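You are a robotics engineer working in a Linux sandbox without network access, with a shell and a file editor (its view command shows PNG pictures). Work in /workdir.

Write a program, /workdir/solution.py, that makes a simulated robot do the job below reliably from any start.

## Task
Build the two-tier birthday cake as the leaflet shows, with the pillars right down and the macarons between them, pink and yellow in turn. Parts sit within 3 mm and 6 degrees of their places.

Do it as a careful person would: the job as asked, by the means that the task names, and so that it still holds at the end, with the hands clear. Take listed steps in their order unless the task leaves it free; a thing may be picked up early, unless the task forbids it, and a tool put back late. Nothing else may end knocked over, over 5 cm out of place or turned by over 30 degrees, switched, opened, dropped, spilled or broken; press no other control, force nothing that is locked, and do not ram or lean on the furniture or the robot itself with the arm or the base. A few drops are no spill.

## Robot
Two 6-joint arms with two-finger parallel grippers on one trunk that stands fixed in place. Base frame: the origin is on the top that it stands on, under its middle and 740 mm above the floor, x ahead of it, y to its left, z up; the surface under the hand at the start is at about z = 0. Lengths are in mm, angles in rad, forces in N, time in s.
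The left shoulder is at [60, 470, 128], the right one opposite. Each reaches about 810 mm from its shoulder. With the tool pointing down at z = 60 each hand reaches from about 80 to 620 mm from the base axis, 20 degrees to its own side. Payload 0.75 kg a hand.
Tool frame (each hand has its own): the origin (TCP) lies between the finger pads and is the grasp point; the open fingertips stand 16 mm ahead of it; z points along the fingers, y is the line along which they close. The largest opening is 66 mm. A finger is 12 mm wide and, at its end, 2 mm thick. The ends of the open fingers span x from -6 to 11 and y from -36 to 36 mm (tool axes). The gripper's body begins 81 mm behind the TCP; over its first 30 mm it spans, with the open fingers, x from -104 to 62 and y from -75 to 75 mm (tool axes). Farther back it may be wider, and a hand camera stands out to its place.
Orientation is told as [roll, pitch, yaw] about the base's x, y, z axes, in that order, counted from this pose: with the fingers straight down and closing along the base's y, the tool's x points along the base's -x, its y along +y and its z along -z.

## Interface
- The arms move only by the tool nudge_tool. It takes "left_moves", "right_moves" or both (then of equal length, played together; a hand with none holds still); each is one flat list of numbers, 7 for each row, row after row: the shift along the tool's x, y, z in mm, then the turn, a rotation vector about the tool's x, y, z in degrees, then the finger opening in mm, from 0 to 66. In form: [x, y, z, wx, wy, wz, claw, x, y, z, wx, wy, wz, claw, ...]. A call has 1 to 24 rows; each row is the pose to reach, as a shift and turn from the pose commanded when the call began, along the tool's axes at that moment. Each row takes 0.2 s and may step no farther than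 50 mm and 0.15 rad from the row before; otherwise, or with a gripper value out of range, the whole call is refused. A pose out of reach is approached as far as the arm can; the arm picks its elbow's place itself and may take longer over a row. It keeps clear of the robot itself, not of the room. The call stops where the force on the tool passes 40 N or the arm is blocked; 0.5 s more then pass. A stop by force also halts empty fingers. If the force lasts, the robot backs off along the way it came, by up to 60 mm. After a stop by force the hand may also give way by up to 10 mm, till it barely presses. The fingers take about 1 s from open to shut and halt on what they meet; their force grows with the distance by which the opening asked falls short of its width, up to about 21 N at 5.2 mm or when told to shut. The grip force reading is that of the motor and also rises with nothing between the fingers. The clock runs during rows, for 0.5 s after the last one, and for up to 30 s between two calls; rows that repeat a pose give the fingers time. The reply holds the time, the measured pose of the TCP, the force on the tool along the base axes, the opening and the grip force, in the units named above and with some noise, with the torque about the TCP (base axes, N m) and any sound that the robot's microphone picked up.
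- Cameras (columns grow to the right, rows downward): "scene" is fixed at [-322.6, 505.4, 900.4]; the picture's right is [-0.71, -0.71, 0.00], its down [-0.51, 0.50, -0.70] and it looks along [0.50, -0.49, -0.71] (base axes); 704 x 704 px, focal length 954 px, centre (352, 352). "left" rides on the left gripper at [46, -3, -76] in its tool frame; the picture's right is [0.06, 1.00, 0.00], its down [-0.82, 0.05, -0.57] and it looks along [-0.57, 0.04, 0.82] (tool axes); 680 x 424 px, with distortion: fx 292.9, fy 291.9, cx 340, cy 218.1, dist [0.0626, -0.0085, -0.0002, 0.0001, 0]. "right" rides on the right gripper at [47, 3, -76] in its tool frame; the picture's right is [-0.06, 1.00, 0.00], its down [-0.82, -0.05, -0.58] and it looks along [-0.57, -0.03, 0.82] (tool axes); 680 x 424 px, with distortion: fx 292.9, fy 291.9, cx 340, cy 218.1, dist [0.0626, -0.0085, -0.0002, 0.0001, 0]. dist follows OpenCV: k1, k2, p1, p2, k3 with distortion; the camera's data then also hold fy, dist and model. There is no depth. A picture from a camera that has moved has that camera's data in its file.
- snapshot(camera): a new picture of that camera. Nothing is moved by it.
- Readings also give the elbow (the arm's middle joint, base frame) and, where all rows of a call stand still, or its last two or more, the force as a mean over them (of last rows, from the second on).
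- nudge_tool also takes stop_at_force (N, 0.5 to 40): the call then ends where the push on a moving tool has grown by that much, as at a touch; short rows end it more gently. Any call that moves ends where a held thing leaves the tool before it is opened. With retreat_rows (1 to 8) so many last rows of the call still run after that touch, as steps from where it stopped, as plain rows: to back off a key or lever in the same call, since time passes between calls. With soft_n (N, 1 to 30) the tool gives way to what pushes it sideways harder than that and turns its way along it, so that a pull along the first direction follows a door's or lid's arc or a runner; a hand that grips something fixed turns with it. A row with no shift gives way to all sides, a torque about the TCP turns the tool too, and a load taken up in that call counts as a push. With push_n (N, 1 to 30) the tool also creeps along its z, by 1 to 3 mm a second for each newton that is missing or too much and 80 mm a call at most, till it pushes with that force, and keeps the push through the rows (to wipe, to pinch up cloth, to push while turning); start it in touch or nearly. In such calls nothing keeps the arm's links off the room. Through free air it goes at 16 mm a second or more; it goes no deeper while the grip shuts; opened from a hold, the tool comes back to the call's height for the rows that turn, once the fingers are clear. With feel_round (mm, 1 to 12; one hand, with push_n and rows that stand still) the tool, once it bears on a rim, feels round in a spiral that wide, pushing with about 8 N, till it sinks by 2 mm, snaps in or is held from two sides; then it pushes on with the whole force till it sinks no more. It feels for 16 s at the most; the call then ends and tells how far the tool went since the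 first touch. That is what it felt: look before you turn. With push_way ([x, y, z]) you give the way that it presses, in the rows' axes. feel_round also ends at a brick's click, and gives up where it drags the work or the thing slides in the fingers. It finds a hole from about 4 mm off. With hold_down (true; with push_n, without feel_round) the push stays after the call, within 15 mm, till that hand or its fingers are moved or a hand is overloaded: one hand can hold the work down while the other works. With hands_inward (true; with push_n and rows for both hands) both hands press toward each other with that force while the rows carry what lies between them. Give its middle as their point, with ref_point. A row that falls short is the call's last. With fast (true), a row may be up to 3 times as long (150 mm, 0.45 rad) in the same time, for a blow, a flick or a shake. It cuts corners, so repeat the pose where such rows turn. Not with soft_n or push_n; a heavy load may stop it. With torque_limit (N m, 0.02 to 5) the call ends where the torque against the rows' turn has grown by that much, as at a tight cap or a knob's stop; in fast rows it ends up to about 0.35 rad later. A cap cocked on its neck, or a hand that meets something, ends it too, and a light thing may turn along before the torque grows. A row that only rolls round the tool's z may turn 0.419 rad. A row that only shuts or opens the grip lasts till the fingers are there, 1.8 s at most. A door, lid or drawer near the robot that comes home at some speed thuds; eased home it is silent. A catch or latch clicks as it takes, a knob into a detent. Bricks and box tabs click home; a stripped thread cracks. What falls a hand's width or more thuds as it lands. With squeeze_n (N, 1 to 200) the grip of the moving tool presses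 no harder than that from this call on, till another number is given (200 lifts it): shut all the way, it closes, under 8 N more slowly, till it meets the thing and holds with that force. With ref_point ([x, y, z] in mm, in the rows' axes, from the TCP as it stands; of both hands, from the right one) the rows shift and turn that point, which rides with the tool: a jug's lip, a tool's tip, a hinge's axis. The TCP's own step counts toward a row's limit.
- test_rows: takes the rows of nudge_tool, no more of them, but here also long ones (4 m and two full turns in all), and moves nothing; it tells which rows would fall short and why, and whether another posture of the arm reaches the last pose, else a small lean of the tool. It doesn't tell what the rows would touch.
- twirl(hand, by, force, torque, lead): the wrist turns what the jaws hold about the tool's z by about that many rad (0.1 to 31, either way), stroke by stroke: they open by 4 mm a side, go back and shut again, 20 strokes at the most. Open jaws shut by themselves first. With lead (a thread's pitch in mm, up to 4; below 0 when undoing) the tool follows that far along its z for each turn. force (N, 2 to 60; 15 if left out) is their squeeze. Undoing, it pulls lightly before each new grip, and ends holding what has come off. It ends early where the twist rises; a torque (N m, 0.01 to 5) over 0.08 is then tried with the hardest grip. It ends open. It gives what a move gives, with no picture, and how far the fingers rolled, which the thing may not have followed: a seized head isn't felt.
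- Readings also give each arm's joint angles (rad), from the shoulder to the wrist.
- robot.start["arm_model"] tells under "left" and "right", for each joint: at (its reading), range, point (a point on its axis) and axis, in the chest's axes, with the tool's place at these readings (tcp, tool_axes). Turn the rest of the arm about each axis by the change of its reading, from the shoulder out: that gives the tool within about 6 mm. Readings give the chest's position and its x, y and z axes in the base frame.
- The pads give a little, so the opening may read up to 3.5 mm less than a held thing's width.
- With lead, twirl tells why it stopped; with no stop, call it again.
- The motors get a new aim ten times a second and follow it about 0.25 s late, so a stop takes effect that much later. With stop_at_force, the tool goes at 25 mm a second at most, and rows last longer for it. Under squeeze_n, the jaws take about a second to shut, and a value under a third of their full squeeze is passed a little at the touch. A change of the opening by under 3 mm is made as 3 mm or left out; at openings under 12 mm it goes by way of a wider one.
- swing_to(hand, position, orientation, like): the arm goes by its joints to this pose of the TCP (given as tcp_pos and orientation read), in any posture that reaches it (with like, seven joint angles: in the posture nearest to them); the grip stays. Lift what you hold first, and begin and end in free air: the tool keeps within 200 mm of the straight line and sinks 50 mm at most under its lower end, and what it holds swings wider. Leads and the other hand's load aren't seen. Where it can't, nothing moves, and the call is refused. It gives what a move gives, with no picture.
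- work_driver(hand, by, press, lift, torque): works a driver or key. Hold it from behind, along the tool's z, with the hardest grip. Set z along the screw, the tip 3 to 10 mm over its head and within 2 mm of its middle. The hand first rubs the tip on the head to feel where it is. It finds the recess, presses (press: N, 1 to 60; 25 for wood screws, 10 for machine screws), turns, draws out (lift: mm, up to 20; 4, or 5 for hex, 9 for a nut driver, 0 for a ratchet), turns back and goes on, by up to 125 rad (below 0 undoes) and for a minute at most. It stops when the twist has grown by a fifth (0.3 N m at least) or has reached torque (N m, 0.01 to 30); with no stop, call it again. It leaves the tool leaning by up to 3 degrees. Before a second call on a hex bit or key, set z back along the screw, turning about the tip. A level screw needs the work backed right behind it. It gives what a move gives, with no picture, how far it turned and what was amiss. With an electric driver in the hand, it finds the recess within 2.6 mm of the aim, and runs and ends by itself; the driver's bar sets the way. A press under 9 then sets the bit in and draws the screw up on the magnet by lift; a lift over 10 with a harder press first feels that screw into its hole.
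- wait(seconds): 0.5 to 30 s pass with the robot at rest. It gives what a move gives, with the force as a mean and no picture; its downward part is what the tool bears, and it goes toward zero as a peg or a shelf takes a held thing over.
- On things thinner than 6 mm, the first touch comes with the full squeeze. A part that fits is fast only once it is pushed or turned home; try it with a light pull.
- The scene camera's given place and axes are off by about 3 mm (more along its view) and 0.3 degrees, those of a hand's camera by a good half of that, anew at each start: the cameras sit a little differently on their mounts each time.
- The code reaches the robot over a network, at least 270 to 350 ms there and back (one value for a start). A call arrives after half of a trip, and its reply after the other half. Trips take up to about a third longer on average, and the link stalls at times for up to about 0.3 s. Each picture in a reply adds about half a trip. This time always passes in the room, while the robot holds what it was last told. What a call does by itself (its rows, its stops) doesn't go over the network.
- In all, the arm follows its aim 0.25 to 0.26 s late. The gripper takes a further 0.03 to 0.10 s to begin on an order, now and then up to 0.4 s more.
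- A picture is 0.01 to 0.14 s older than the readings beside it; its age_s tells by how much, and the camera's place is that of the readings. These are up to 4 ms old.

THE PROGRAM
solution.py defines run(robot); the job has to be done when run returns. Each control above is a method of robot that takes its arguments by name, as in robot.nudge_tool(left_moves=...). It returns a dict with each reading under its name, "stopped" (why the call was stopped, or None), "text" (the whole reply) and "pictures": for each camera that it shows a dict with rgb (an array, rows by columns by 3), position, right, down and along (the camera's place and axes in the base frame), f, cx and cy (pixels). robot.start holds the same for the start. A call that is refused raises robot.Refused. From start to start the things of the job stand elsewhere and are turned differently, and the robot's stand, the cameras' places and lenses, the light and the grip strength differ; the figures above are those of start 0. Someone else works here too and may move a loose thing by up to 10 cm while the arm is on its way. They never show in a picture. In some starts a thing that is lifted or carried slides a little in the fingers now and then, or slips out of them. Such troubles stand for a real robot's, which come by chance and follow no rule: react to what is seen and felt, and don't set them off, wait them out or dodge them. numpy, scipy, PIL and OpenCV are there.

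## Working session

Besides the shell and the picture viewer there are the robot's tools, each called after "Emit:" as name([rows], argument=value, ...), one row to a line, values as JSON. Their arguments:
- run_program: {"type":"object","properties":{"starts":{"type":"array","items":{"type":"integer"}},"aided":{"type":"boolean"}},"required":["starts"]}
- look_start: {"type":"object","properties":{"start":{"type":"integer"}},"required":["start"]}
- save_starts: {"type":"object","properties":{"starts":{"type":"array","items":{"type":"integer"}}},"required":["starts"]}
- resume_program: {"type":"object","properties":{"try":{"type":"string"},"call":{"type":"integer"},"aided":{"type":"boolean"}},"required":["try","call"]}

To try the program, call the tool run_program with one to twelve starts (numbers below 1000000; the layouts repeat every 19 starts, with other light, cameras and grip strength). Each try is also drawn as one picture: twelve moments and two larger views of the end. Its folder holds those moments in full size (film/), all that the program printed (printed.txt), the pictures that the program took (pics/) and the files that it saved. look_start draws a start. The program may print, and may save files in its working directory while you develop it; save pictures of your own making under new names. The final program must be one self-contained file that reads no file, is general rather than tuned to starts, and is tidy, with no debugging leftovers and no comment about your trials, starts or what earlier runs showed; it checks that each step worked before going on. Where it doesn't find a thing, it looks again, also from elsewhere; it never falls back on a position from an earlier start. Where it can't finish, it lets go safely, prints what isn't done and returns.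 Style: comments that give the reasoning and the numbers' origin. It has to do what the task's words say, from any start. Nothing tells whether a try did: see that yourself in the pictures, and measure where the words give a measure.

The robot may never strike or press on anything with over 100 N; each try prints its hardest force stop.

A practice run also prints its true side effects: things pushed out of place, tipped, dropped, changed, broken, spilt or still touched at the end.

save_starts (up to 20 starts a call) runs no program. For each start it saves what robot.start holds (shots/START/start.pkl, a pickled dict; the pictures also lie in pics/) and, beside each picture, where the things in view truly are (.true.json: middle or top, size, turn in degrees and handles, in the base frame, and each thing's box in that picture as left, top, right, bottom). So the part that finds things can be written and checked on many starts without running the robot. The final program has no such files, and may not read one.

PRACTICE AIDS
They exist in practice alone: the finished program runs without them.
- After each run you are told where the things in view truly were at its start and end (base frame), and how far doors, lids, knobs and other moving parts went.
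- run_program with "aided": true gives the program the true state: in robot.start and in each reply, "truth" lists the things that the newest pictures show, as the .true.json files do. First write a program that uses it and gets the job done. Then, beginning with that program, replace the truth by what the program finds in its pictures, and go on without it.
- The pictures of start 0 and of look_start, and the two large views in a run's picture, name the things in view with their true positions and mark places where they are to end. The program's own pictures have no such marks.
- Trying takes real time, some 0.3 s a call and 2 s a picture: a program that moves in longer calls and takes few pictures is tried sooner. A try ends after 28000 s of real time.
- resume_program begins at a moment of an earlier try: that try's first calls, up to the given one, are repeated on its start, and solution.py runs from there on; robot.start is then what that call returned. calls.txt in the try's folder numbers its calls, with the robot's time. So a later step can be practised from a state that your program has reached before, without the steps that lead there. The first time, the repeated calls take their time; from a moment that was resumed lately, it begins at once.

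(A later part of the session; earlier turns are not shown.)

Emit:
run_program(starts=[19,21,23,24,25,28,29,30,33,34,36,37], aided=true)

```text
start 19: the program ran to its end; ended at 107 s after 54 calls; force stops 0; side effects: none; picture: runs/030_start19/film.png
truly, at the start (base frame, mm): large blue cake middle [265.0, -46.0, 35.0], turned -90.0 degrees; white cake pillar middle [96.0, 230.0, 59.0], turned -125.0 degrees; white cake pillar middle [70.0, 193.0, 59.0], turned -125.0 degrees; white cake pillar middle [18.0, 119.0, 59.0], turned -125.0 degrees; pink macaron middle [67.0, -107.0, 11.0], turned -16.0 degrees; yellow macaron middle [204.0, -205.0, 11.0], turned -86.0 degrees; pink macaron middle [261.0, -478.0, 11.0], turned -76.0 degrees; yellow macaron middle [214.0, -386.0, 11.0], turned 76.0 degrees; small white cake middle [299.0, -274.0, 69.0], turned -106.0 degrees; red candle middle [327.0, 275.0, 45.0], turned -64.0 degrees; red candle middle [345.0, 239.0, 45.0], turned -64.0 degrees; red candle middle [380.0, 167.0, 45.0], turned -64.0 degrees; red candle middle [398.0, 131.0, 45.0], turned -64.0 degrees; gold star topper middle [211.0, 407.0, 6.0], turned 178.0 degrees; steel riser ring middle [299.0, -274.0, 25.0], turned -106.0 degrees; candle block middle [363.0, 203.0, 13.0], turned -64.0 degrees
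truly, at the end (base frame, mm): large blue cake middle [265.0, -46.0, 35.0], turned -90.0 degrees; white cake pillar middle [96.0, 230.0, 59.0], turned -125.0 degrees; white cake pillar middle [70.0, 193.0, 59.0], turned -125.0 degrees; white cake pillar middle [18.0, 119.0, 59.0], turned -125.0 degrees; pink macaron middle [67.0, -107.0, 11.0], turned -16.0 degrees; yellow macaron middle [204.0, -205.0, 11.0], turned -86.0 degrees; pink macaron middle [261.0, -478.0, 11.0], turned -76.0 degrees; yellow macaron middle [214.0, -386.0, 11.0], turned 76.0 degrees; small white cake middle [299.0, -274.0, 69.0], turned -106.0 degrees; red candle middle [327.0, 275.0, 45.0], turned -64.0 degrees; red candle middle [345.0, 239.0, 45.0], turned -64.0 degrees; red candle middle [380.0, 167.0, 45.0], turned -64.0 degrees; red candle middle [398.0, 131.0, 45.0], turned -64.0 degrees; gold star topper middle [211.0, 407.0, 6.0], turned 178.0 degrees; steel riser ring middle [299.0, -274.0, 25.0], turned -106.0 degrees; pillar block middle [57.0, 175.0, 18.0], turned -125.0 degrees

start 21: the program ran to its end; ended at 101 s after 54 calls; force stops 0; side effects: none; picture: runs/030_start21/film.png
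truly, at the start (base frame, mm): large blue cake middle [292.0, -92.0, 35.0], turned 86.0 degrees; white cake pillar middle [302.0, 218.0, 59.0], turned -84.0 degrees; white cake pillar middle [307.0, 174.0, 59.0], turned -84.0 degrees; white cake pillar middle [312.0, 129.0, 59.0], turned -84.0 degrees; white cake pillar middle [317.0, 84.0, 59.0], turned -84.0 degrees; yellow macaron middle [357.0, -297.0, 11.0], turned -61.0 degrees; pink macaron middle [197.0, -382.0, 11.0], turned -125.0 degrees; yellow macaron middle [281.0, -448.0, 11.0], turned -112.0 degrees; small white cake middle [380.0, -386.0, 69.0], turned -110.0 degrees; red candle middle [398.0, 249.0, 45.0], turned -86.0 degrees; red candle middle [401.0, 209.0, 45.0], turned -86.0 degrees; red candle middle [406.0, 129.0, 45.0], turned -86.0 degrees; red candle middle [409.0, 89.0, 45.0], turned -86.0 degrees; gold star topper middle [491.0, -70.0, 6.0], turned 39.0 degrees; pillar block middle [309.0, 151.0, 18.0], turned -84.0 degrees; candle block middle [404.0, 169.0, 13.0], turned -86.0 degrees
truly, at the end (base frame, mm): large blue cake middle [292.0, -92.0, 35.0], turned 86.0 degrees; white cake pillar middle [302.0, 218.0, 59.0], turned -84.0 degrees; white cake pillar middle [307.0, 174.0, 59.0], turned -84.0 degrees; white cake pillar middle [312.0, 129.0, 59.0], turned -84.0 degrees; white cake pillar middle [317.0, 84.0, 59.0], turned -84.0 degrees; pink macaron middle [260.0, -258.0, 11.0], turned -117.0 degrees; yellow macaron middle [357.0, -297.0, 11.0], turned -61.0 degrees; pink macaron middle [197.0, -382.0, 11.0], turned -125.0 degrees; yellow macaron middle [281.0, -448.0, 11.0], turned -112.0 degrees; small white cake middle [380.0, -386.0, 69.0], turned -110.0 degrees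; red candle middle [398.0, 249.0, 45.0], turned -86.0 degrees; red candle middle [401.0, 209.0, 45.0], turned -86.0 degrees; red candle middle [406.0, 129.0, 45.0], turned -86.0 degrees; red candle middle [409.0, 89.0, 45.0], turned -86.0 degrees; gold star topper middle [491.0, -70.0, 6.0], turned 39.0 degrees; steel riser ring middle [380.0, -386.0, 25.0], turned -110.0 degrees

start 23: the program ran to its end; ended at 101 s after 52 calls; force stops 0; side effects: none; picture: runs/030_start23/film.png
truly, at the start (base frame, mm): large blue cake middle [368.0, 6.0, 35.0], turned -96.0 degrees; white cake pillar middle [318.0, 321.0, 59.0], turned -85.0 degrees; white cake pillar middle [322.0, 276.0, 59.0], turned -85.0 degrees; white cake pillar middle [325.0, 232.0, 59.0], turned -85.0 degrees; white cake pillar middle [329.0, 187.0, 59.0], turned -85.0 degrees; pink macaron middle [137.0, -96.0, 11.0], turned -107.0 degrees; yellow macaron middle [203.0, -185.0, 11.0], turned -84.0 degrees; pink macaron middle [381.0, -388.0, 11.0], turned 115.0 degrees; yellow macaron middle [270.0, -257.0, 11.0], turned -82.0 degrees; small white cake middle [370.0, -272.0, 69.0], turned -71.0 degrees; red candle middle [422.0, 332.0, 45.0], turned -82.0 degrees; red candle middle [428.0, 293.0, 45.0], turned -82.0 degrees; red candle middle [439.0, 213.0, 45.0], turned -82.0 degrees; red candle middle [445.0, 174.0, 45.0], turned -82.0 degrees; gold star topper middle [304.0, 435.0, 6.0], turned -116.0 degrees; pillar block middle [324.0, 254.0, 18.0], turned -85.0 degrees
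truly, at the end (base frame, mm): large blue cake middle [368.0, 6.0, 35.0], turned -96.0 degrees; white cake pillar middle [318.0, 321.0, 59.0], turned -85.0 degrees; white cake pillar middle [322.0, 276.0, 59.0], turned -85.0 degrees; white cake pillar middle [325.0, 232.0, 59.0], turned -85.0 degrees; white cake pillar middle [329.0, 187.0, 59.0], turned -85.0 degrees; pink macaron middle [137.0, -96.0, 11.0], turned -107.0 degrees; yellow macaron middle [203.0, -185.0, 11.0], turned -84.0 degrees; pink macaron middle [381.0, -388.0, 11.0], turned 115.0 degrees; yellow macaron middle [270.0, -257.0, 11.0], turned -82.0 degrees; small white cake middle [370.0, -272.0, 69.0], turned -71.0 degrees; red candle middle [422.0, 332.0, 45.0], turned -82.0 degrees; red candle middle [445.0, 174.0, 45.0], turned -82.0 degrees; gold star topper middle [304.0, 435.0, 6.0], turned -116.0 degrees; pillar block middle [324.0, 254.0, 18.0], turned -85.0 degrees; candle block middle [434.0, 253.0, 13.0], turned -82.0 degrees; cake leaflet middle [627.0, 38.0, 133.0], turned -94.0 degrees

start 24: the program ran to its end; ended at 107 s after 54 calls; force stops 0; side effects: none; picture: runs/030_start24/film.png
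truly, at the start (base frame, mm): large blue cake middle [223.0, 12.0, 35.0], turned -90.0 degrees; white cake pillar middle [133.0, 321.0, 59.0], turned -60.0 degrees; white cake pillar middle [156.0, 282.0, 59.0], turned -60.0 degrees; white cake pillar middle [179.0, 243.0, 59.0], turned -60.0 degrees; white cake pillar middle [202.0, 204.0, 59.0], turned -60.0 degrees; pink macaron middle [119.0, -168.0, 11.0], turned -81.0 degrees; yellow macaron middle [236.0, -153.0, 11.0], turned 92.0 degrees; pink macaron middle [61.0, -297.0, 11.0], turned -10.0 degrees; yellow macaron middle [289.0, -360.0, 11.0], turned -66.0 degrees; small white cake middle [277.0, -246.0, 69.0], turned -93.0 degrees; red candle middle [283.0, 365.0, 45.0], turned -85.0 degrees; red candle middle [286.0, 326.0, 45.0], turned -85.0 degrees; red candle middle [293.0, 246.0, 45.0], turned -85.0 degrees; red candle middle [297.0, 206.0, 45.0], turned -85.0 degrees; gold star topper middle [393.0, 118.0, 6.0], turned -39.0 degrees; candle block middle [290.0, 286.0, 13.0], turned -85.0 degrees
truly, at the end (base frame, mm): large blue cake middle [223.0, 12.0, 35.0], turned -90.0 degrees; white cake pillar middle [133.0, 321.0, 59.0], turned -60.0 degrees; white cake pillar middle [156.0, 282.0, 59.0], turned -60.0 degrees; white cake pillar middle [179.0, 243.0, 59.0], turned -60.0 degrees; white cake pillar middle [202.0, 204.0, 59.0], turned -60.0 degrees; pink macaron middle [119.0, -168.0, 11.0], turned -81.0 degrees; yellow macaron middle [236.0, -153.0, 11.0], turned 92.0 degrees; pink macaron middle [61.0, -297.0, 11.0], turned -10.0 degrees; small white cake middle [277.0, -246.0, 69.0], turned -93.0 degrees; red candle middle [283.0, 365.0, 45.0], turned -85.0 degrees; red candle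 middle [286.0, 326.0, 45.0], turned -85.0 degrees; red candle middle [293.0, 246.0, 45.0], turned -85.0 degrees; red candle middle [297.0, 206.0, 45.0], turned -85.0 degrees; gold star topper middle [393.0, 118.0, 6.0], turned -39.0 degrees; steel riser ring middle [277.0, -246.0, 25.0], turned -93.0 degrees; pillar block middle [167.0, 263.0, 18.0], turned -60.0 degrees

start 25: the program ran to its end; ended at 99 s after 53 calls; force stops 0; side effects: none; picture: runs/030_start25/film.png
truly, at the start (base frame, mm): large blue cake middle [364.0, -35.0, 35.0], turned -86.0 degrees; white cake pillar middle [331.0, 317.0, 59.0], turned -101.0 degrees; white cake pillar middle [323.0, 272.0, 59.0], turned -101.0 degrees; white cake pillar middle [314.0, 228.0, 59.0], turned -101.0 degrees; white cake pillar middle [306.0, 184.0, 59.0], turned -101.0 degrees; pink macaron middle [164.0, -135.0, 11.0], turned -165.0 degrees; yellow macaron middle [301.0, -239.0, 11.0], turned -99.0 degrees; pink macaron middle [303.0, -451.0, 11.0], turned -94.0 degrees; yellow macaron middle [172.0, -341.0, 11.0], turned -64.0 degrees; small white cake middle [384.0, -292.0, 69.0], turned -96.0 degrees; red candle middle [432.0, 297.0, 45.0], turned -82.0 degrees; red candle middle [438.0, 257.0, 45.0], turned -82.0 degrees; red candle middle [450.0, 178.0, 45.0], turned -82.0 degrees; red candle middle [455.0, 139.0, 45.0], turned -82.0 degrees; gold star topper middle [230.0, 171.0, 6.0], turned -5.0 degrees; pillar block middle [318.0, 250.0, 18.0], turned -101.0 degrees
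truly, at the end (base frame, mm): large blue cake middle [364.0, -35.0, 35.0], turned -86.0 degrees; white cake pillar middle [331.0, 317.0, 59.0], turned -101.0 degrees; white cake pillar middle [323.0, 272.0, 59.0], turned -101.0 degrees; white cake pillar middle [314.0, 228.0, 59.0], turned -101.0 degrees; white cake pillar middle [306.0, 184.0, 59.0], turned -101.0 degrees; pink macaron middle [164.0, -135.0, 11.0], turned -165.0 degrees; yellow macaron middle [301.0, -239.0, 11.0], turned -99.0 degrees; pink macaron middle [303.0, -451.0, 11.0], turned -94.0 degrees; yellow macaron middle [172.0, -341.0, 11.0], turned -64.0 degrees; small white cake middle [384.0, -292.0, 69.0], turned -96.0 degrees; red candle middle [432.0, 297.0, 45.0], turned -82.0 degrees; red candle middle [438.0, 257.0, 45.0], turned -82.0 degrees; red candle middle [450.0, 178.0, 45.0], turned -82.0 degrees; red candle middle [455.0, 139.0, 45.0], turned -82.0 degrees; gold star topper middle [230.0, 171.0, 6.0], turned -5.0 degrees; steel riser ring middle [384.0, -292.0, 25.0], turned -96.0 degrees

start 28: the program ran to its end; ended at 91 s after 52 calls; force stops 0; side effects: none; picture: runs/030_start28/film.png
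truly, at the start (base frame, mm): large blue cake middle [350.0, 57.0, 35.0], turned -88.0 degrees; white cake pillar middle [203.0, 370.0, 59.0], turned -80.0 degrees; white cake pillar middle [211.0, 326.0, 59.0], turned -80.0 degrees; white cake pillar middle [219.0, 282.0, 59.0], turned -80.0 degrees; white cake pillar middle [227.0, 238.0, 59.0], turned -80.0 degrees; pink macaron middle [169.0, -30.0, 11.0], turned 86.0 degrees; yellow macaron middle [221.0, -125.0, 11.0], turned -88.0 degrees; pink macaron middle [208.0, -304.0, 11.0], turned -112.0 degrees; yellow macaron middle [346.0, -294.0, 11.0], turned -81.0 degrees; small white cake middle [387.0, -197.0, 69.0], turned -127.0 degrees; red candle middle [358.0, 431.0, 45.0], turned -92.0 degrees; red candle middle [357.0, 391.0, 45.0], turned -92.0 degrees; red candle middle [355.0, 311.0, 45.0], turned -92.0 degrees; red candle middle [353.0, 271.0, 45.0], turned -92.0 degrees; gold star topper middle [475.0, 270.0, 6.0], turned 174.0 degrees; steel riser ring middle [387.0, -197.0, 25.0], turned -127.0 degrees
truly, at the end (base frame, mm): large blue cake middle [350.0, 57.0, 35.0], turned -88.0 degrees; white cake pillar middle [203.0, 370.0, 59.0], turned -80.0 degrees; white cake pillar middle [211.0, 326.0, 59.0], turned -80.0 degrees; white cake pillar middle [219.0, 282.0, 59.0], turned -80.0 degrees; white cake pillar middle [227.0, 238.0, 59.0], turned -80.0 degrees; pink macaron middle [169.0, -30.0, 11.0], turned 86.0 degrees; yellow macaron middle [221.0, -125.0, 11.0], turned -88.0 degrees; pink macaron middle [208.0, -304.0, 11.0], turned -112.0 degrees; yellow macaron middle [346.0, -294.0, 11.0], turned -81.0 degrees; small white cake middle [387.0, -197.0, 69.0], turned -127.0 degrees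; red candle middle [358.0, 431.0, 45.0], turned -92.0 degrees; red candle middle [357.0, 391.0, 45.0], turned -92.0 degrees; red candle middle [355.0, 311.0, 45.0], turned -92.0 degrees; red candle middle [353.0, 271.0, 45.0], turned -92.0 degrees; gold star topper middle [475.0, 270.0, 6.0], turned 174.0 degrees; candle block middle [356.0, 351.0, 13.0], turned -92.0 degrees

start 29: the program ran to its end; ended at 97 s after 53 calls; force stops 0; side effects: none; picture: runs/030_start29/film.png
truly, at the start (base frame, mm): large blue cake middle [319.0, -41.0, 35.0], turned -180.0 degrees; white cake pillar middle [201.0, 270.0, 59.0], turned -70.0 degrees; white cake pillar middle [217.0, 228.0, 59.0], turned -70.0 degrees; white cake pillar middle [232.0, 186.0, 59.0], turned -70.0 degrees; white cake pillar middle [248.0, 144.0, 59.0], turned -70.0 degrees; pink macaron middle [149.0, -114.0, 11.0], turned -73.0 degrees; yellow macaron middle [145.0, -225.0, 11.0], turned -83.0 degrees; pink macaron middle [199.0, -311.0, 11.0], turned 68.0 degrees; yellow macaron middle [381.0, -389.0, 11.0], turned -56.0 degrees; small white cake middle [373.0, -278.0, 69.0], turned -98.0 degrees; red candle middle [429.0, 298.0, 45.0], turned -119.0 degrees; red candle middle [410.0, 263.0, 45.0], turned -119.0 degrees; red candle middle [371.0, 193.0, 45.0], turned -119.0 degrees; red candle middle [351.0, 158.0, 45.0], turned -119.0 degrees; gold star topper middle [312.0, 287.0, 6.0], turned -124.0 degrees; steel riser ring middle [373.0, -278.0, 25.0], turned -98.0 degrees
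truly, at the end (base frame, mm): large blue cake middle [319.0, -41.0, 35.0], turned -180.0 degrees; white cake pillar middle [201.0, 270.0, 59.0], turned -70.0 degrees; white cake pillar middle [217.0, 228.0, 59.0], turned -70.0 degrees; white cake pillar middle [232.0, 186.0, 59.0], turned -70.0 degrees; white cake pillar middle [248.0, 144.0, 59.0], turned -70.0 degrees; pink macaron middle [149.0, -114.0, 11.0], turned -73.0 degrees; yellow macaron middle [145.0, -225.0, 11.0], turned -83.0 degrees; pink macaron middle [199.0, -311.0, 11.0], turned 68.0 degrees; yellow macaron middle [381.0, -389.0, 11.0], turned -56.0 degrees; small white cake middle [373.0, -278.0, 69.0], turned -98.0 degrees; red candle middle [410.0, 263.0, 45.0], turned -119.0 degrees; red candle middle [371.0, 193.0, 45.0], turned -119.0 degrees; red candle middle [351.0, 158.0, 45.0], turned -119.0 degrees; gold star topper middle [312.0, 287.0, 6.0], turned -124.0 degrees; steel riser ring middle [373.0, -278.0, 25.0], turned -98.0 degrees; pillar block middle [225.0, 207.0, 18.0], turned -70.0 degrees

start 30: the program ran to its end; ended at 99 s after 53 calls; force stops 0; side effects: none; picture: runs/030_start30/film.png
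truly, at the start (base frame, mm): large blue cake middle [323.0, 7.0, 35.0], turned -95.0 degrees; white cake pillar middle [266.0, 342.0, 59.0], turned -101.0 degrees; white cake pillar middle [258.0, 297.0, 59.0], turned -101.0 degrees; white cake pillar middle [249.0, 253.0, 59.0], turned -101.0 degrees; white cake pillar middle [240.0, 209.0, 59.0], turned -101.0 degrees; pink macaron middle [152.0, -164.0, 11.0], turned -155.0 degrees; yellow macaron middle [222.0, -241.0, 11.0], turned -104.0 degrees; pink macaron middle [331.0, -394.0, 11.0], turned 143.0 degrees; yellow macaron middle [234.0, -171.0, 11.0], turned -111.0 degrees; small white cake middle [349.0, -235.0, 69.0], turned -66.0 degrees; red candle middle [391.0, 348.0, 45.0], turned -71.0 degrees; red candle middle [404.0, 310.0, 45.0], turned -71.0 degrees; red candle middle [430.0, 234.0, 45.0], turned -71.0 degrees; red candle middle [443.0, 197.0, 45.0], turned -71.0 degrees; gold star topper middle [140.0, 244.0, 6.0], turned 14.0 degrees; steel riser ring middle [349.0, -235.0, 25.0], turned -66.0 degrees
truly, at the end (base frame, mm): large blue cake middle [323.0, 7.0, 35.0], turned -95.0 degrees; white cake pillar middle [266.0, 342.0, 59.0], turned -101.0 degrees; white cake pillar middle [258.0, 297.0, 59.0], turned -101.0 degrees; white cake pillar middle [249.0, 253.0, 59.0], turned -101.0 degrees; white cake pillar middle [240.0, 209.0, 59.0], turned -101.0 degrees; pink macaron middle [152.0, -164.0, 11.0], turned -155.0 degrees; yellow macaron middle [222.0, -241.0, 11.0], turned -104.0 degrees; pink macaron middle [331.0, -394.0, 11.0], turned 143.0 degrees; yellow macaron middle [234.0, -171.0, 11.0], turned -111.0 degrees; small white cake middle [349.0, -235.0, 69.0], turned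 -66.0 degrees; red candle middle [391.0, 348.0, 45.0], turned -71.0 degrees; red candle middle [404.0, 310.0, 45.0], turned -71.0 degrees; red candle middle [430.0, 234.0, 45.0], turned -71.0 degrees; red candle middle [443.0, 197.0, 45.0], turned -71.0 degrees; gold star topper middle [140.0, 244.0, 6.0], turned 14.0 degrees; steel riser ring middle [349.0, -235.0, 25.0], turned -66.0 degrees

start 33: the program ran to its end; ended at 102 s after 54 calls; force stops 0; side effects: none; picture: runs/030_start33/film.png
truly, at the start (base frame, mm): large blue cake middle [203.0, -37.0, 35.0], turned -95.0 degrees; white cake pillar middle [157.0, 299.0, 59.0], turned -115.0 degrees; white cake pillar middle [138.0, 258.0, 59.0], turned -115.0 degrees; white cake pillar middle [119.0, 217.0, 59.0], turned -115.0 degrees; white cake pillar middle [100.0, 176.0, 59.0], turned -115.0 degrees; pink macaron middle [-1.0, -113.0, 11.0], turned 38.0 degrees; yellow macaron middle [219.0, -240.0, 11.0], turned -93.0 degrees; pink macaron middle [139.0, -298.0, 11.0], turned -95.0 degrees; yellow macaron middle [62.0, -284.0, 11.0], turned 136.0 degrees; small white cake middle [253.0, -330.0, 69.0], turned -114.0 degrees; red candle middle [255.0, 308.0, 45.0], turned -81.0 degrees; red candle middle [261.0, 269.0, 45.0], turned -75.0 degrees; red candle middle [274.0, 189.0, 45.0], turned -81.0 degrees; red candle middle [280.0, 150.0, 45.0], turned -81.0 degrees; gold star topper middle [342.0, 265.0, 6.0], turned -38.0 degrees; cake leaflet middle [479.0, 13.0, 133.0], turned -98.0 degrees
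truly, at the end (base frame, mm): large blue cake middle [203.0, -37.0, 35.0], turned -95.0 degrees; white cake pillar middle [157.0, 299.0, 59.0], turned -115.0 degrees; white cake pillar middle [138.0, 258.0, 59.0], turned -115.0 degrees; white cake pillar middle [119.0, 217.0, 59.0], turned -115.0 degrees; white cake pillar middle [100.0, 176.0, 59.0], turned -115.0 degrees; pink macaron middle [-1.0, -113.0, 11.0], turned 38.0 degrees; yellow macaron middle [219.0, -240.0, 11.0], turned -93.0 degrees; pink macaron middle [139.0, -298.0, 11.0], turned -95.0 degrees; yellow macaron middle [62.0, -284.0, 11.0], turned 136.0 degrees; small white cake middle [253.0, -330.0, 69.0], turned -114.0 degrees; red candle middle [255.0, 308.0, 45.0], turned -81.0 degrees; red candle middle [261.0, 269.0, 45.0], turned -75.0 degrees; red candle middle [274.0, 189.0, 45.0], turned -81.0 degrees; red candle middle [280.0, 150.0, 45.0], turned -81.0 degrees; gold star topper middle [342.0, 265.0, 6.0], turned -38.0 degrees; candle block middle [268.0, 229.0, 13.0], turned -81.0 degrees

start 34: the program ran to its end; ended at 109 s after 54 calls; force stops 0; side effects: none; picture: runs/030_start34/film.png
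truly, at the start (base frame, mm): large blue cake middle [254.0, -12.0, 35.0], turned -85.0 degrees; white cake pillar middle [174.0, 299.0, 59.0], turned -111.0 degrees; white cake pillar middle [158.0, 257.0, 59.0], turned -111.0 degrees; white cake pillar middle [142.0, 215.0, 59.0], turned -111.0 degrees; white cake pillar middle [126.0, 173.0, 59.0], turned -111.0 degrees; pink macaron middle [279.0, -179.0, 11.0], turned -73.0 degrees; yellow macaron middle [228.0, -241.0, 11.0], turned -82.0 degrees; pink macaron middle [345.0, -386.0, 11.0], turned -121.0 degrees; yellow macaron middle [168.0, -234.0, 11.0], turned -90.0 degrees; small white cake middle [384.0, -281.0, 69.0], turned -78.0 degrees; red candle middle [363.0, 306.0, 45.0], turned -64.0 degrees; red candle middle [380.0, 270.0, 45.0], turned -64.0 degrees; red candle middle [415.0, 198.0, 45.0], turned -64.0 degrees; red candle middle [433.0, 162.0, 45.0], turned -64.0 degrees; gold star topper middle [241.0, 415.0, 6.0], turned -135.0 degrees; candle block middle [398.0, 234.0, 13.0], turned -64.0 degrees
truly, at the end (base frame, mm): large blue cake middle [254.0, -12.0, 35.0], turned -85.0 degrees; white cake pillar middle [174.0, 299.0, 59.0], turned -111.0 degrees; white cake pillar middle [158.0, 257.0, 59.0], turned -111.0 degrees; white cake pillar middle [142.0, 215.0, 59.0], turned -111.0 degrees; white cake pillar middle [126.0, 173.0, 59.0], turned -111.0 degrees; pink macaron middle [279.0, -179.0, 11.0], turned -73.0 degrees; yellow macaron middle [228.0, -241.0, 11.0], turned -82.0 degrees; pink macaron middle [345.0, -386.0, 11.0], turned -121.0 degrees; yellow macaron middle [168.0, -234.0, 11.0], turned -90.0 degrees; small white cake middle [384.0, -281.0, 69.0], turned -78.0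 degrees; red candle middle [363.0, 306.0, 45.0], turned -64.0 degrees; red candle middle [380.0, 270.0, 45.0], turned -64.0 degrees; red candle middle [415.0, 198.0, 45.0], turned -64.0 degrees; red candle middle [433.0, 162.0, 45.0], turned -64.0 degrees; gold star topper middle [241.0, 415.0, 6.0], turned -135.0 degrees; pillar block middle [150.0, 236.0, 18.0], turned -111.0 degrees

start 36: the program ran to its end; ended at 97 s after 52 calls; force stops 0; side effects: none; picture: runs/030_start36/film.png
truly, at the start (base frame, mm): large blue cake middle [311.0, 50.0, 35.0], turned -105.0 degrees; white cake pillar middle [239.0, 370.0, 59.0], turned -64.0 degrees; white cake pillar middle [259.0, 329.0, 59.0], turned -64.0 degrees; white cake pillar middle [278.0, 289.0, 59.0], turned -64.0 degrees; white cake pillar middle [298.0, 248.0, 59.0], turned -64.0 degrees; pink macaron middle [314.0, -134.0, 11.0], turned -107.0 degrees; yellow macaron middle [186.0, -135.0, 11.0], turned -93.0 degrees; pink macaron middle [199.0, -305.0, 11.0], turned -104.0 degrees; yellow macaron middle [367.0, -302.0, 11.0], turned -73.0 degrees; small white cake middle [437.0, -202.0, 69.0], turned -103.0 degrees; red candle middle [400.0, 390.0, 45.0], turned -90.0 degrees; red candle middle [400.0, 350.0, 45.0], turned -90.0 degrees; red candle middle [400.0, 270.0, 45.0], turned -90.0 degrees; red candle middle [400.0, 230.0, 45.0], turned -90.0 degrees; gold star topper middle [315.0, 476.0, 6.0], turned 84.0 degrees; pillar block middle [269.0, 309.0, 18.0], turned -64.0 degrees
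truly, at the end (base frame, mm): large blue cake middle [311.0, 50.0, 35.0], turned -105.0 degrees; white cake pillar middle [239.0, 370.0, 59.0], turned -64.0 degrees; white cake pillar middle [259.0, 329.0, 59.0], turned -64.0 degrees; white cake pillar middle [278.0, 289.0, 59.0], turned -64.0 degrees; white cake pillar middle [298.0, 248.0, 59.0], turned -64.0 degrees; pink macaron middle [314.0, -134.0, 11.0], turned -107.0 degrees; yellow macaron middle [186.0, -135.0, 11.0], turned -93.0 degrees; pink macaron middle [199.0, -305.0, 11.0], turned -104.0 degrees; yellow macaron middle [367.0, -302.0, 11.0], turned -73.0 degrees; small white cake middle [437.0, -202.0, 69.0], turned -103.0 degrees; red candle middle [400.0, 390.0, 45.0], turned -90.0 degrees; red candle middle [400.0, 350.0, 45.0], turned -90.0 degrees; red candle middle [400.0, 270.0, 45.0], turned -90.0 degrees; red candle middle [400.0, 230.0, 45.0], turned -90.0 degrees; gold star topper middle [315.0, 476.0, 6.0], turned 84.0 degrees; pillar block middle [269.0, 309.0, 18.0], turned -64.0 degrees

start 37: the program ran to its end; ended at 104 s after 54 calls; force stops 0; side effects: none; picture: runs/030_start37/film.png
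truly, at the start (base frame, mm): large blue cake middle [189.0, -10.0, 35.0], turned -85.0 degrees; white cake pillar middle [229.0, 348.0, 59.0], turned -95.0 degrees; white cake pillar middle [225.0, 304.0, 59.0], turned -95.0 degrees; white cake pillar middle [221.0, 259.0, 59.0], turned -95.0 degrees; white cake pillar middle [217.0, 214.0, 59.0], turned -95.0 degrees; pink macaron middle [140.0, -175.0, 11.0], turned -99.0 degrees; yellow macaron middle [59.0, -191.0, 11.0], turned -79.0 degrees; yellow macaron middle [134.0, -245.0, 11.0], turned -97.0 degrees; small white cake middle [257.0, -250.0, 69.0], turned -93.0 degrees; red candle middle [310.0, 356.0, 45.0], turned -90.0 degrees; red candle middle [310.0, 316.0, 45.0], turned -90.0 degrees; red candle middle [310.0, 236.0, 45.0], turned -90.0 degrees; red candle middle [310.0, 196.0, 45.0], turned -90.0 degrees; gold star topper middle [94.0, 310.0, 6.0], turned -118.0 degrees; cake leaflet middle [494.0, 95.0, 133.0], turned -93.0 degrees; candle block middle [310.0, 276.0, 13.0], turned -90.0 degrees
truly, at the end (base frame, mm): large blue cake middle [189.0, -10.0, 35.0], turned -85.0 degrees; white cake pillar middle [229.0, 348.0, 59.0], turned -95.0 degrees; white cake pillar middle [225.0, 304.0, 59.0], turned -95.0 degrees; white cake pillar middle [221.0, 259.0, 59.0], turned -95.0 degrees; white cake pillar middle [217.0, 214.0, 59.0], turned -95.0 degrees; pink macaron middle [140.0, -175.0, 11.0], turned -99.0 degrees; yellow macaron middle [59.0, -191.0, 11.0], turned -79.0 degrees; pink macaron middle [238.0, -381.0, 11.0], turned -60.0 degrees; yellow macaron middle [134.0, -245.0, 11.0], turned -97.0 degrees; small white cake middle [257.0, -250.0, 69.0], turned -93.0 degrees;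 red candle middle [310.0, 356.0, 45.0], turned -90.0 degrees; red candle middle [310.0, 316.0, 45.0], turned -90.0 degrees; red candle middle [310.0, 236.0, 45.0], turned -90.0 degrees; red candle middle [310.0, 196.0, 45.0], turned -90.0 degrees; gold star topper middle [94.0, 310.0, 6.0], turned -118.0 degrees; pillar block middle [223.0, 281.0, 18.0], turned -95.0 degrees
```

```bash
cd /workdir; ls runs/030*/sv.pkl; cat runs/030*/dbg.txt | tail -20
```

```text
runs/030_start19/sv.pkl
runs/030_start21/sv.pkl
runs/030_start23/sv.pkl
runs/030_start24/sv.pkl
runs/030_start25/sv.pkl
runs/030_start28/sv.pkl
runs/030_start29/sv.pkl
runs/030_start30/sv.pkl
runs/030_start33/sv.pkl
runs/030_start34/sv.pkl
runs/030_start36/sv.pkl
runs/030_start37/sv.pklcat: 'runs/030*/dbg.txt': No such file or directory
```

```bash
cd /workdir && wc -l src/*.py dev/*.py && cat build.sh
```

```text
   114 src/10_geo.py
   297 src/20_arm.py
   325 src/30_vision.py
   219 src/40_things.py
   137 src/50_moves.py
   198 src/55_grips.py
   275 src/70_skills.py
    43 dev/a1.py
    16 dev/a10.py
    18 dev/a11.py
    16 dev/a12.py
    56 dev/a13.py
     9 dev/a14.py
    35 dev/a15.py
    15 dev/a16.py
    34 dev/a17.py
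    30 dev/a18.py
    10 dev/a19.py
    16 dev/a2.py
    15 dev/a20.py
    34 dev/a3.py
    15 dev/a4.py
    14 dev/a5.py
    24 dev/a6.py
    20 dev/a7.py
    23 dev/a8.py
    38 dev/a9.py
    45 dev/ana.py
    17 dev/b1.py
    19 dev/b2.py
    16 dev/b3.py
    12 dev/b4.py
    14 dev/b5.py
     8 dev/b6.py
    13 dev/b7.py
    19 dev/b8.py
     6 dev/c1.py
    18 dev/c2.py
    11 dev/crop.py
    96 dev/dv.py
    35 dev/e1.py
    27 dev/e10.py
     7 dev/e11.py
    25 dev/e12.py
    29 dev/e2.py
    43 dev/e3.py
    46 dev/e4.py
    49 dev/e5.py
     8 dev/e6.py
     4 dev/e7.py
    27 dev/e8.py
     8 dev/e9.py
    10 dev/fits.py
    66 dev/h.py
    10 dev/lay.py
    11 dev/mont.py
     5 dev/sub.py
    20 dev/t0.py
    14 dev/t1.py
    47 dev/t2.py
    40 dev/w.py
    37 dev/xlib.py
  2908 total
#!/bin/sh
# build.sh            -> solution.py from src
# build.sh dev/x.py   -> src modules 0-7 + dev harness + experiment
cd /workdir
if [ -z "$1" ]; then cat src/*.py > solution.py; else cat src/[0-7]*.py dev/h.py "$@" > solution.py; fi
python3 -c "import ast;ast.parse(open('/workdir/solution.py').read())" && wc -l solution.py
```

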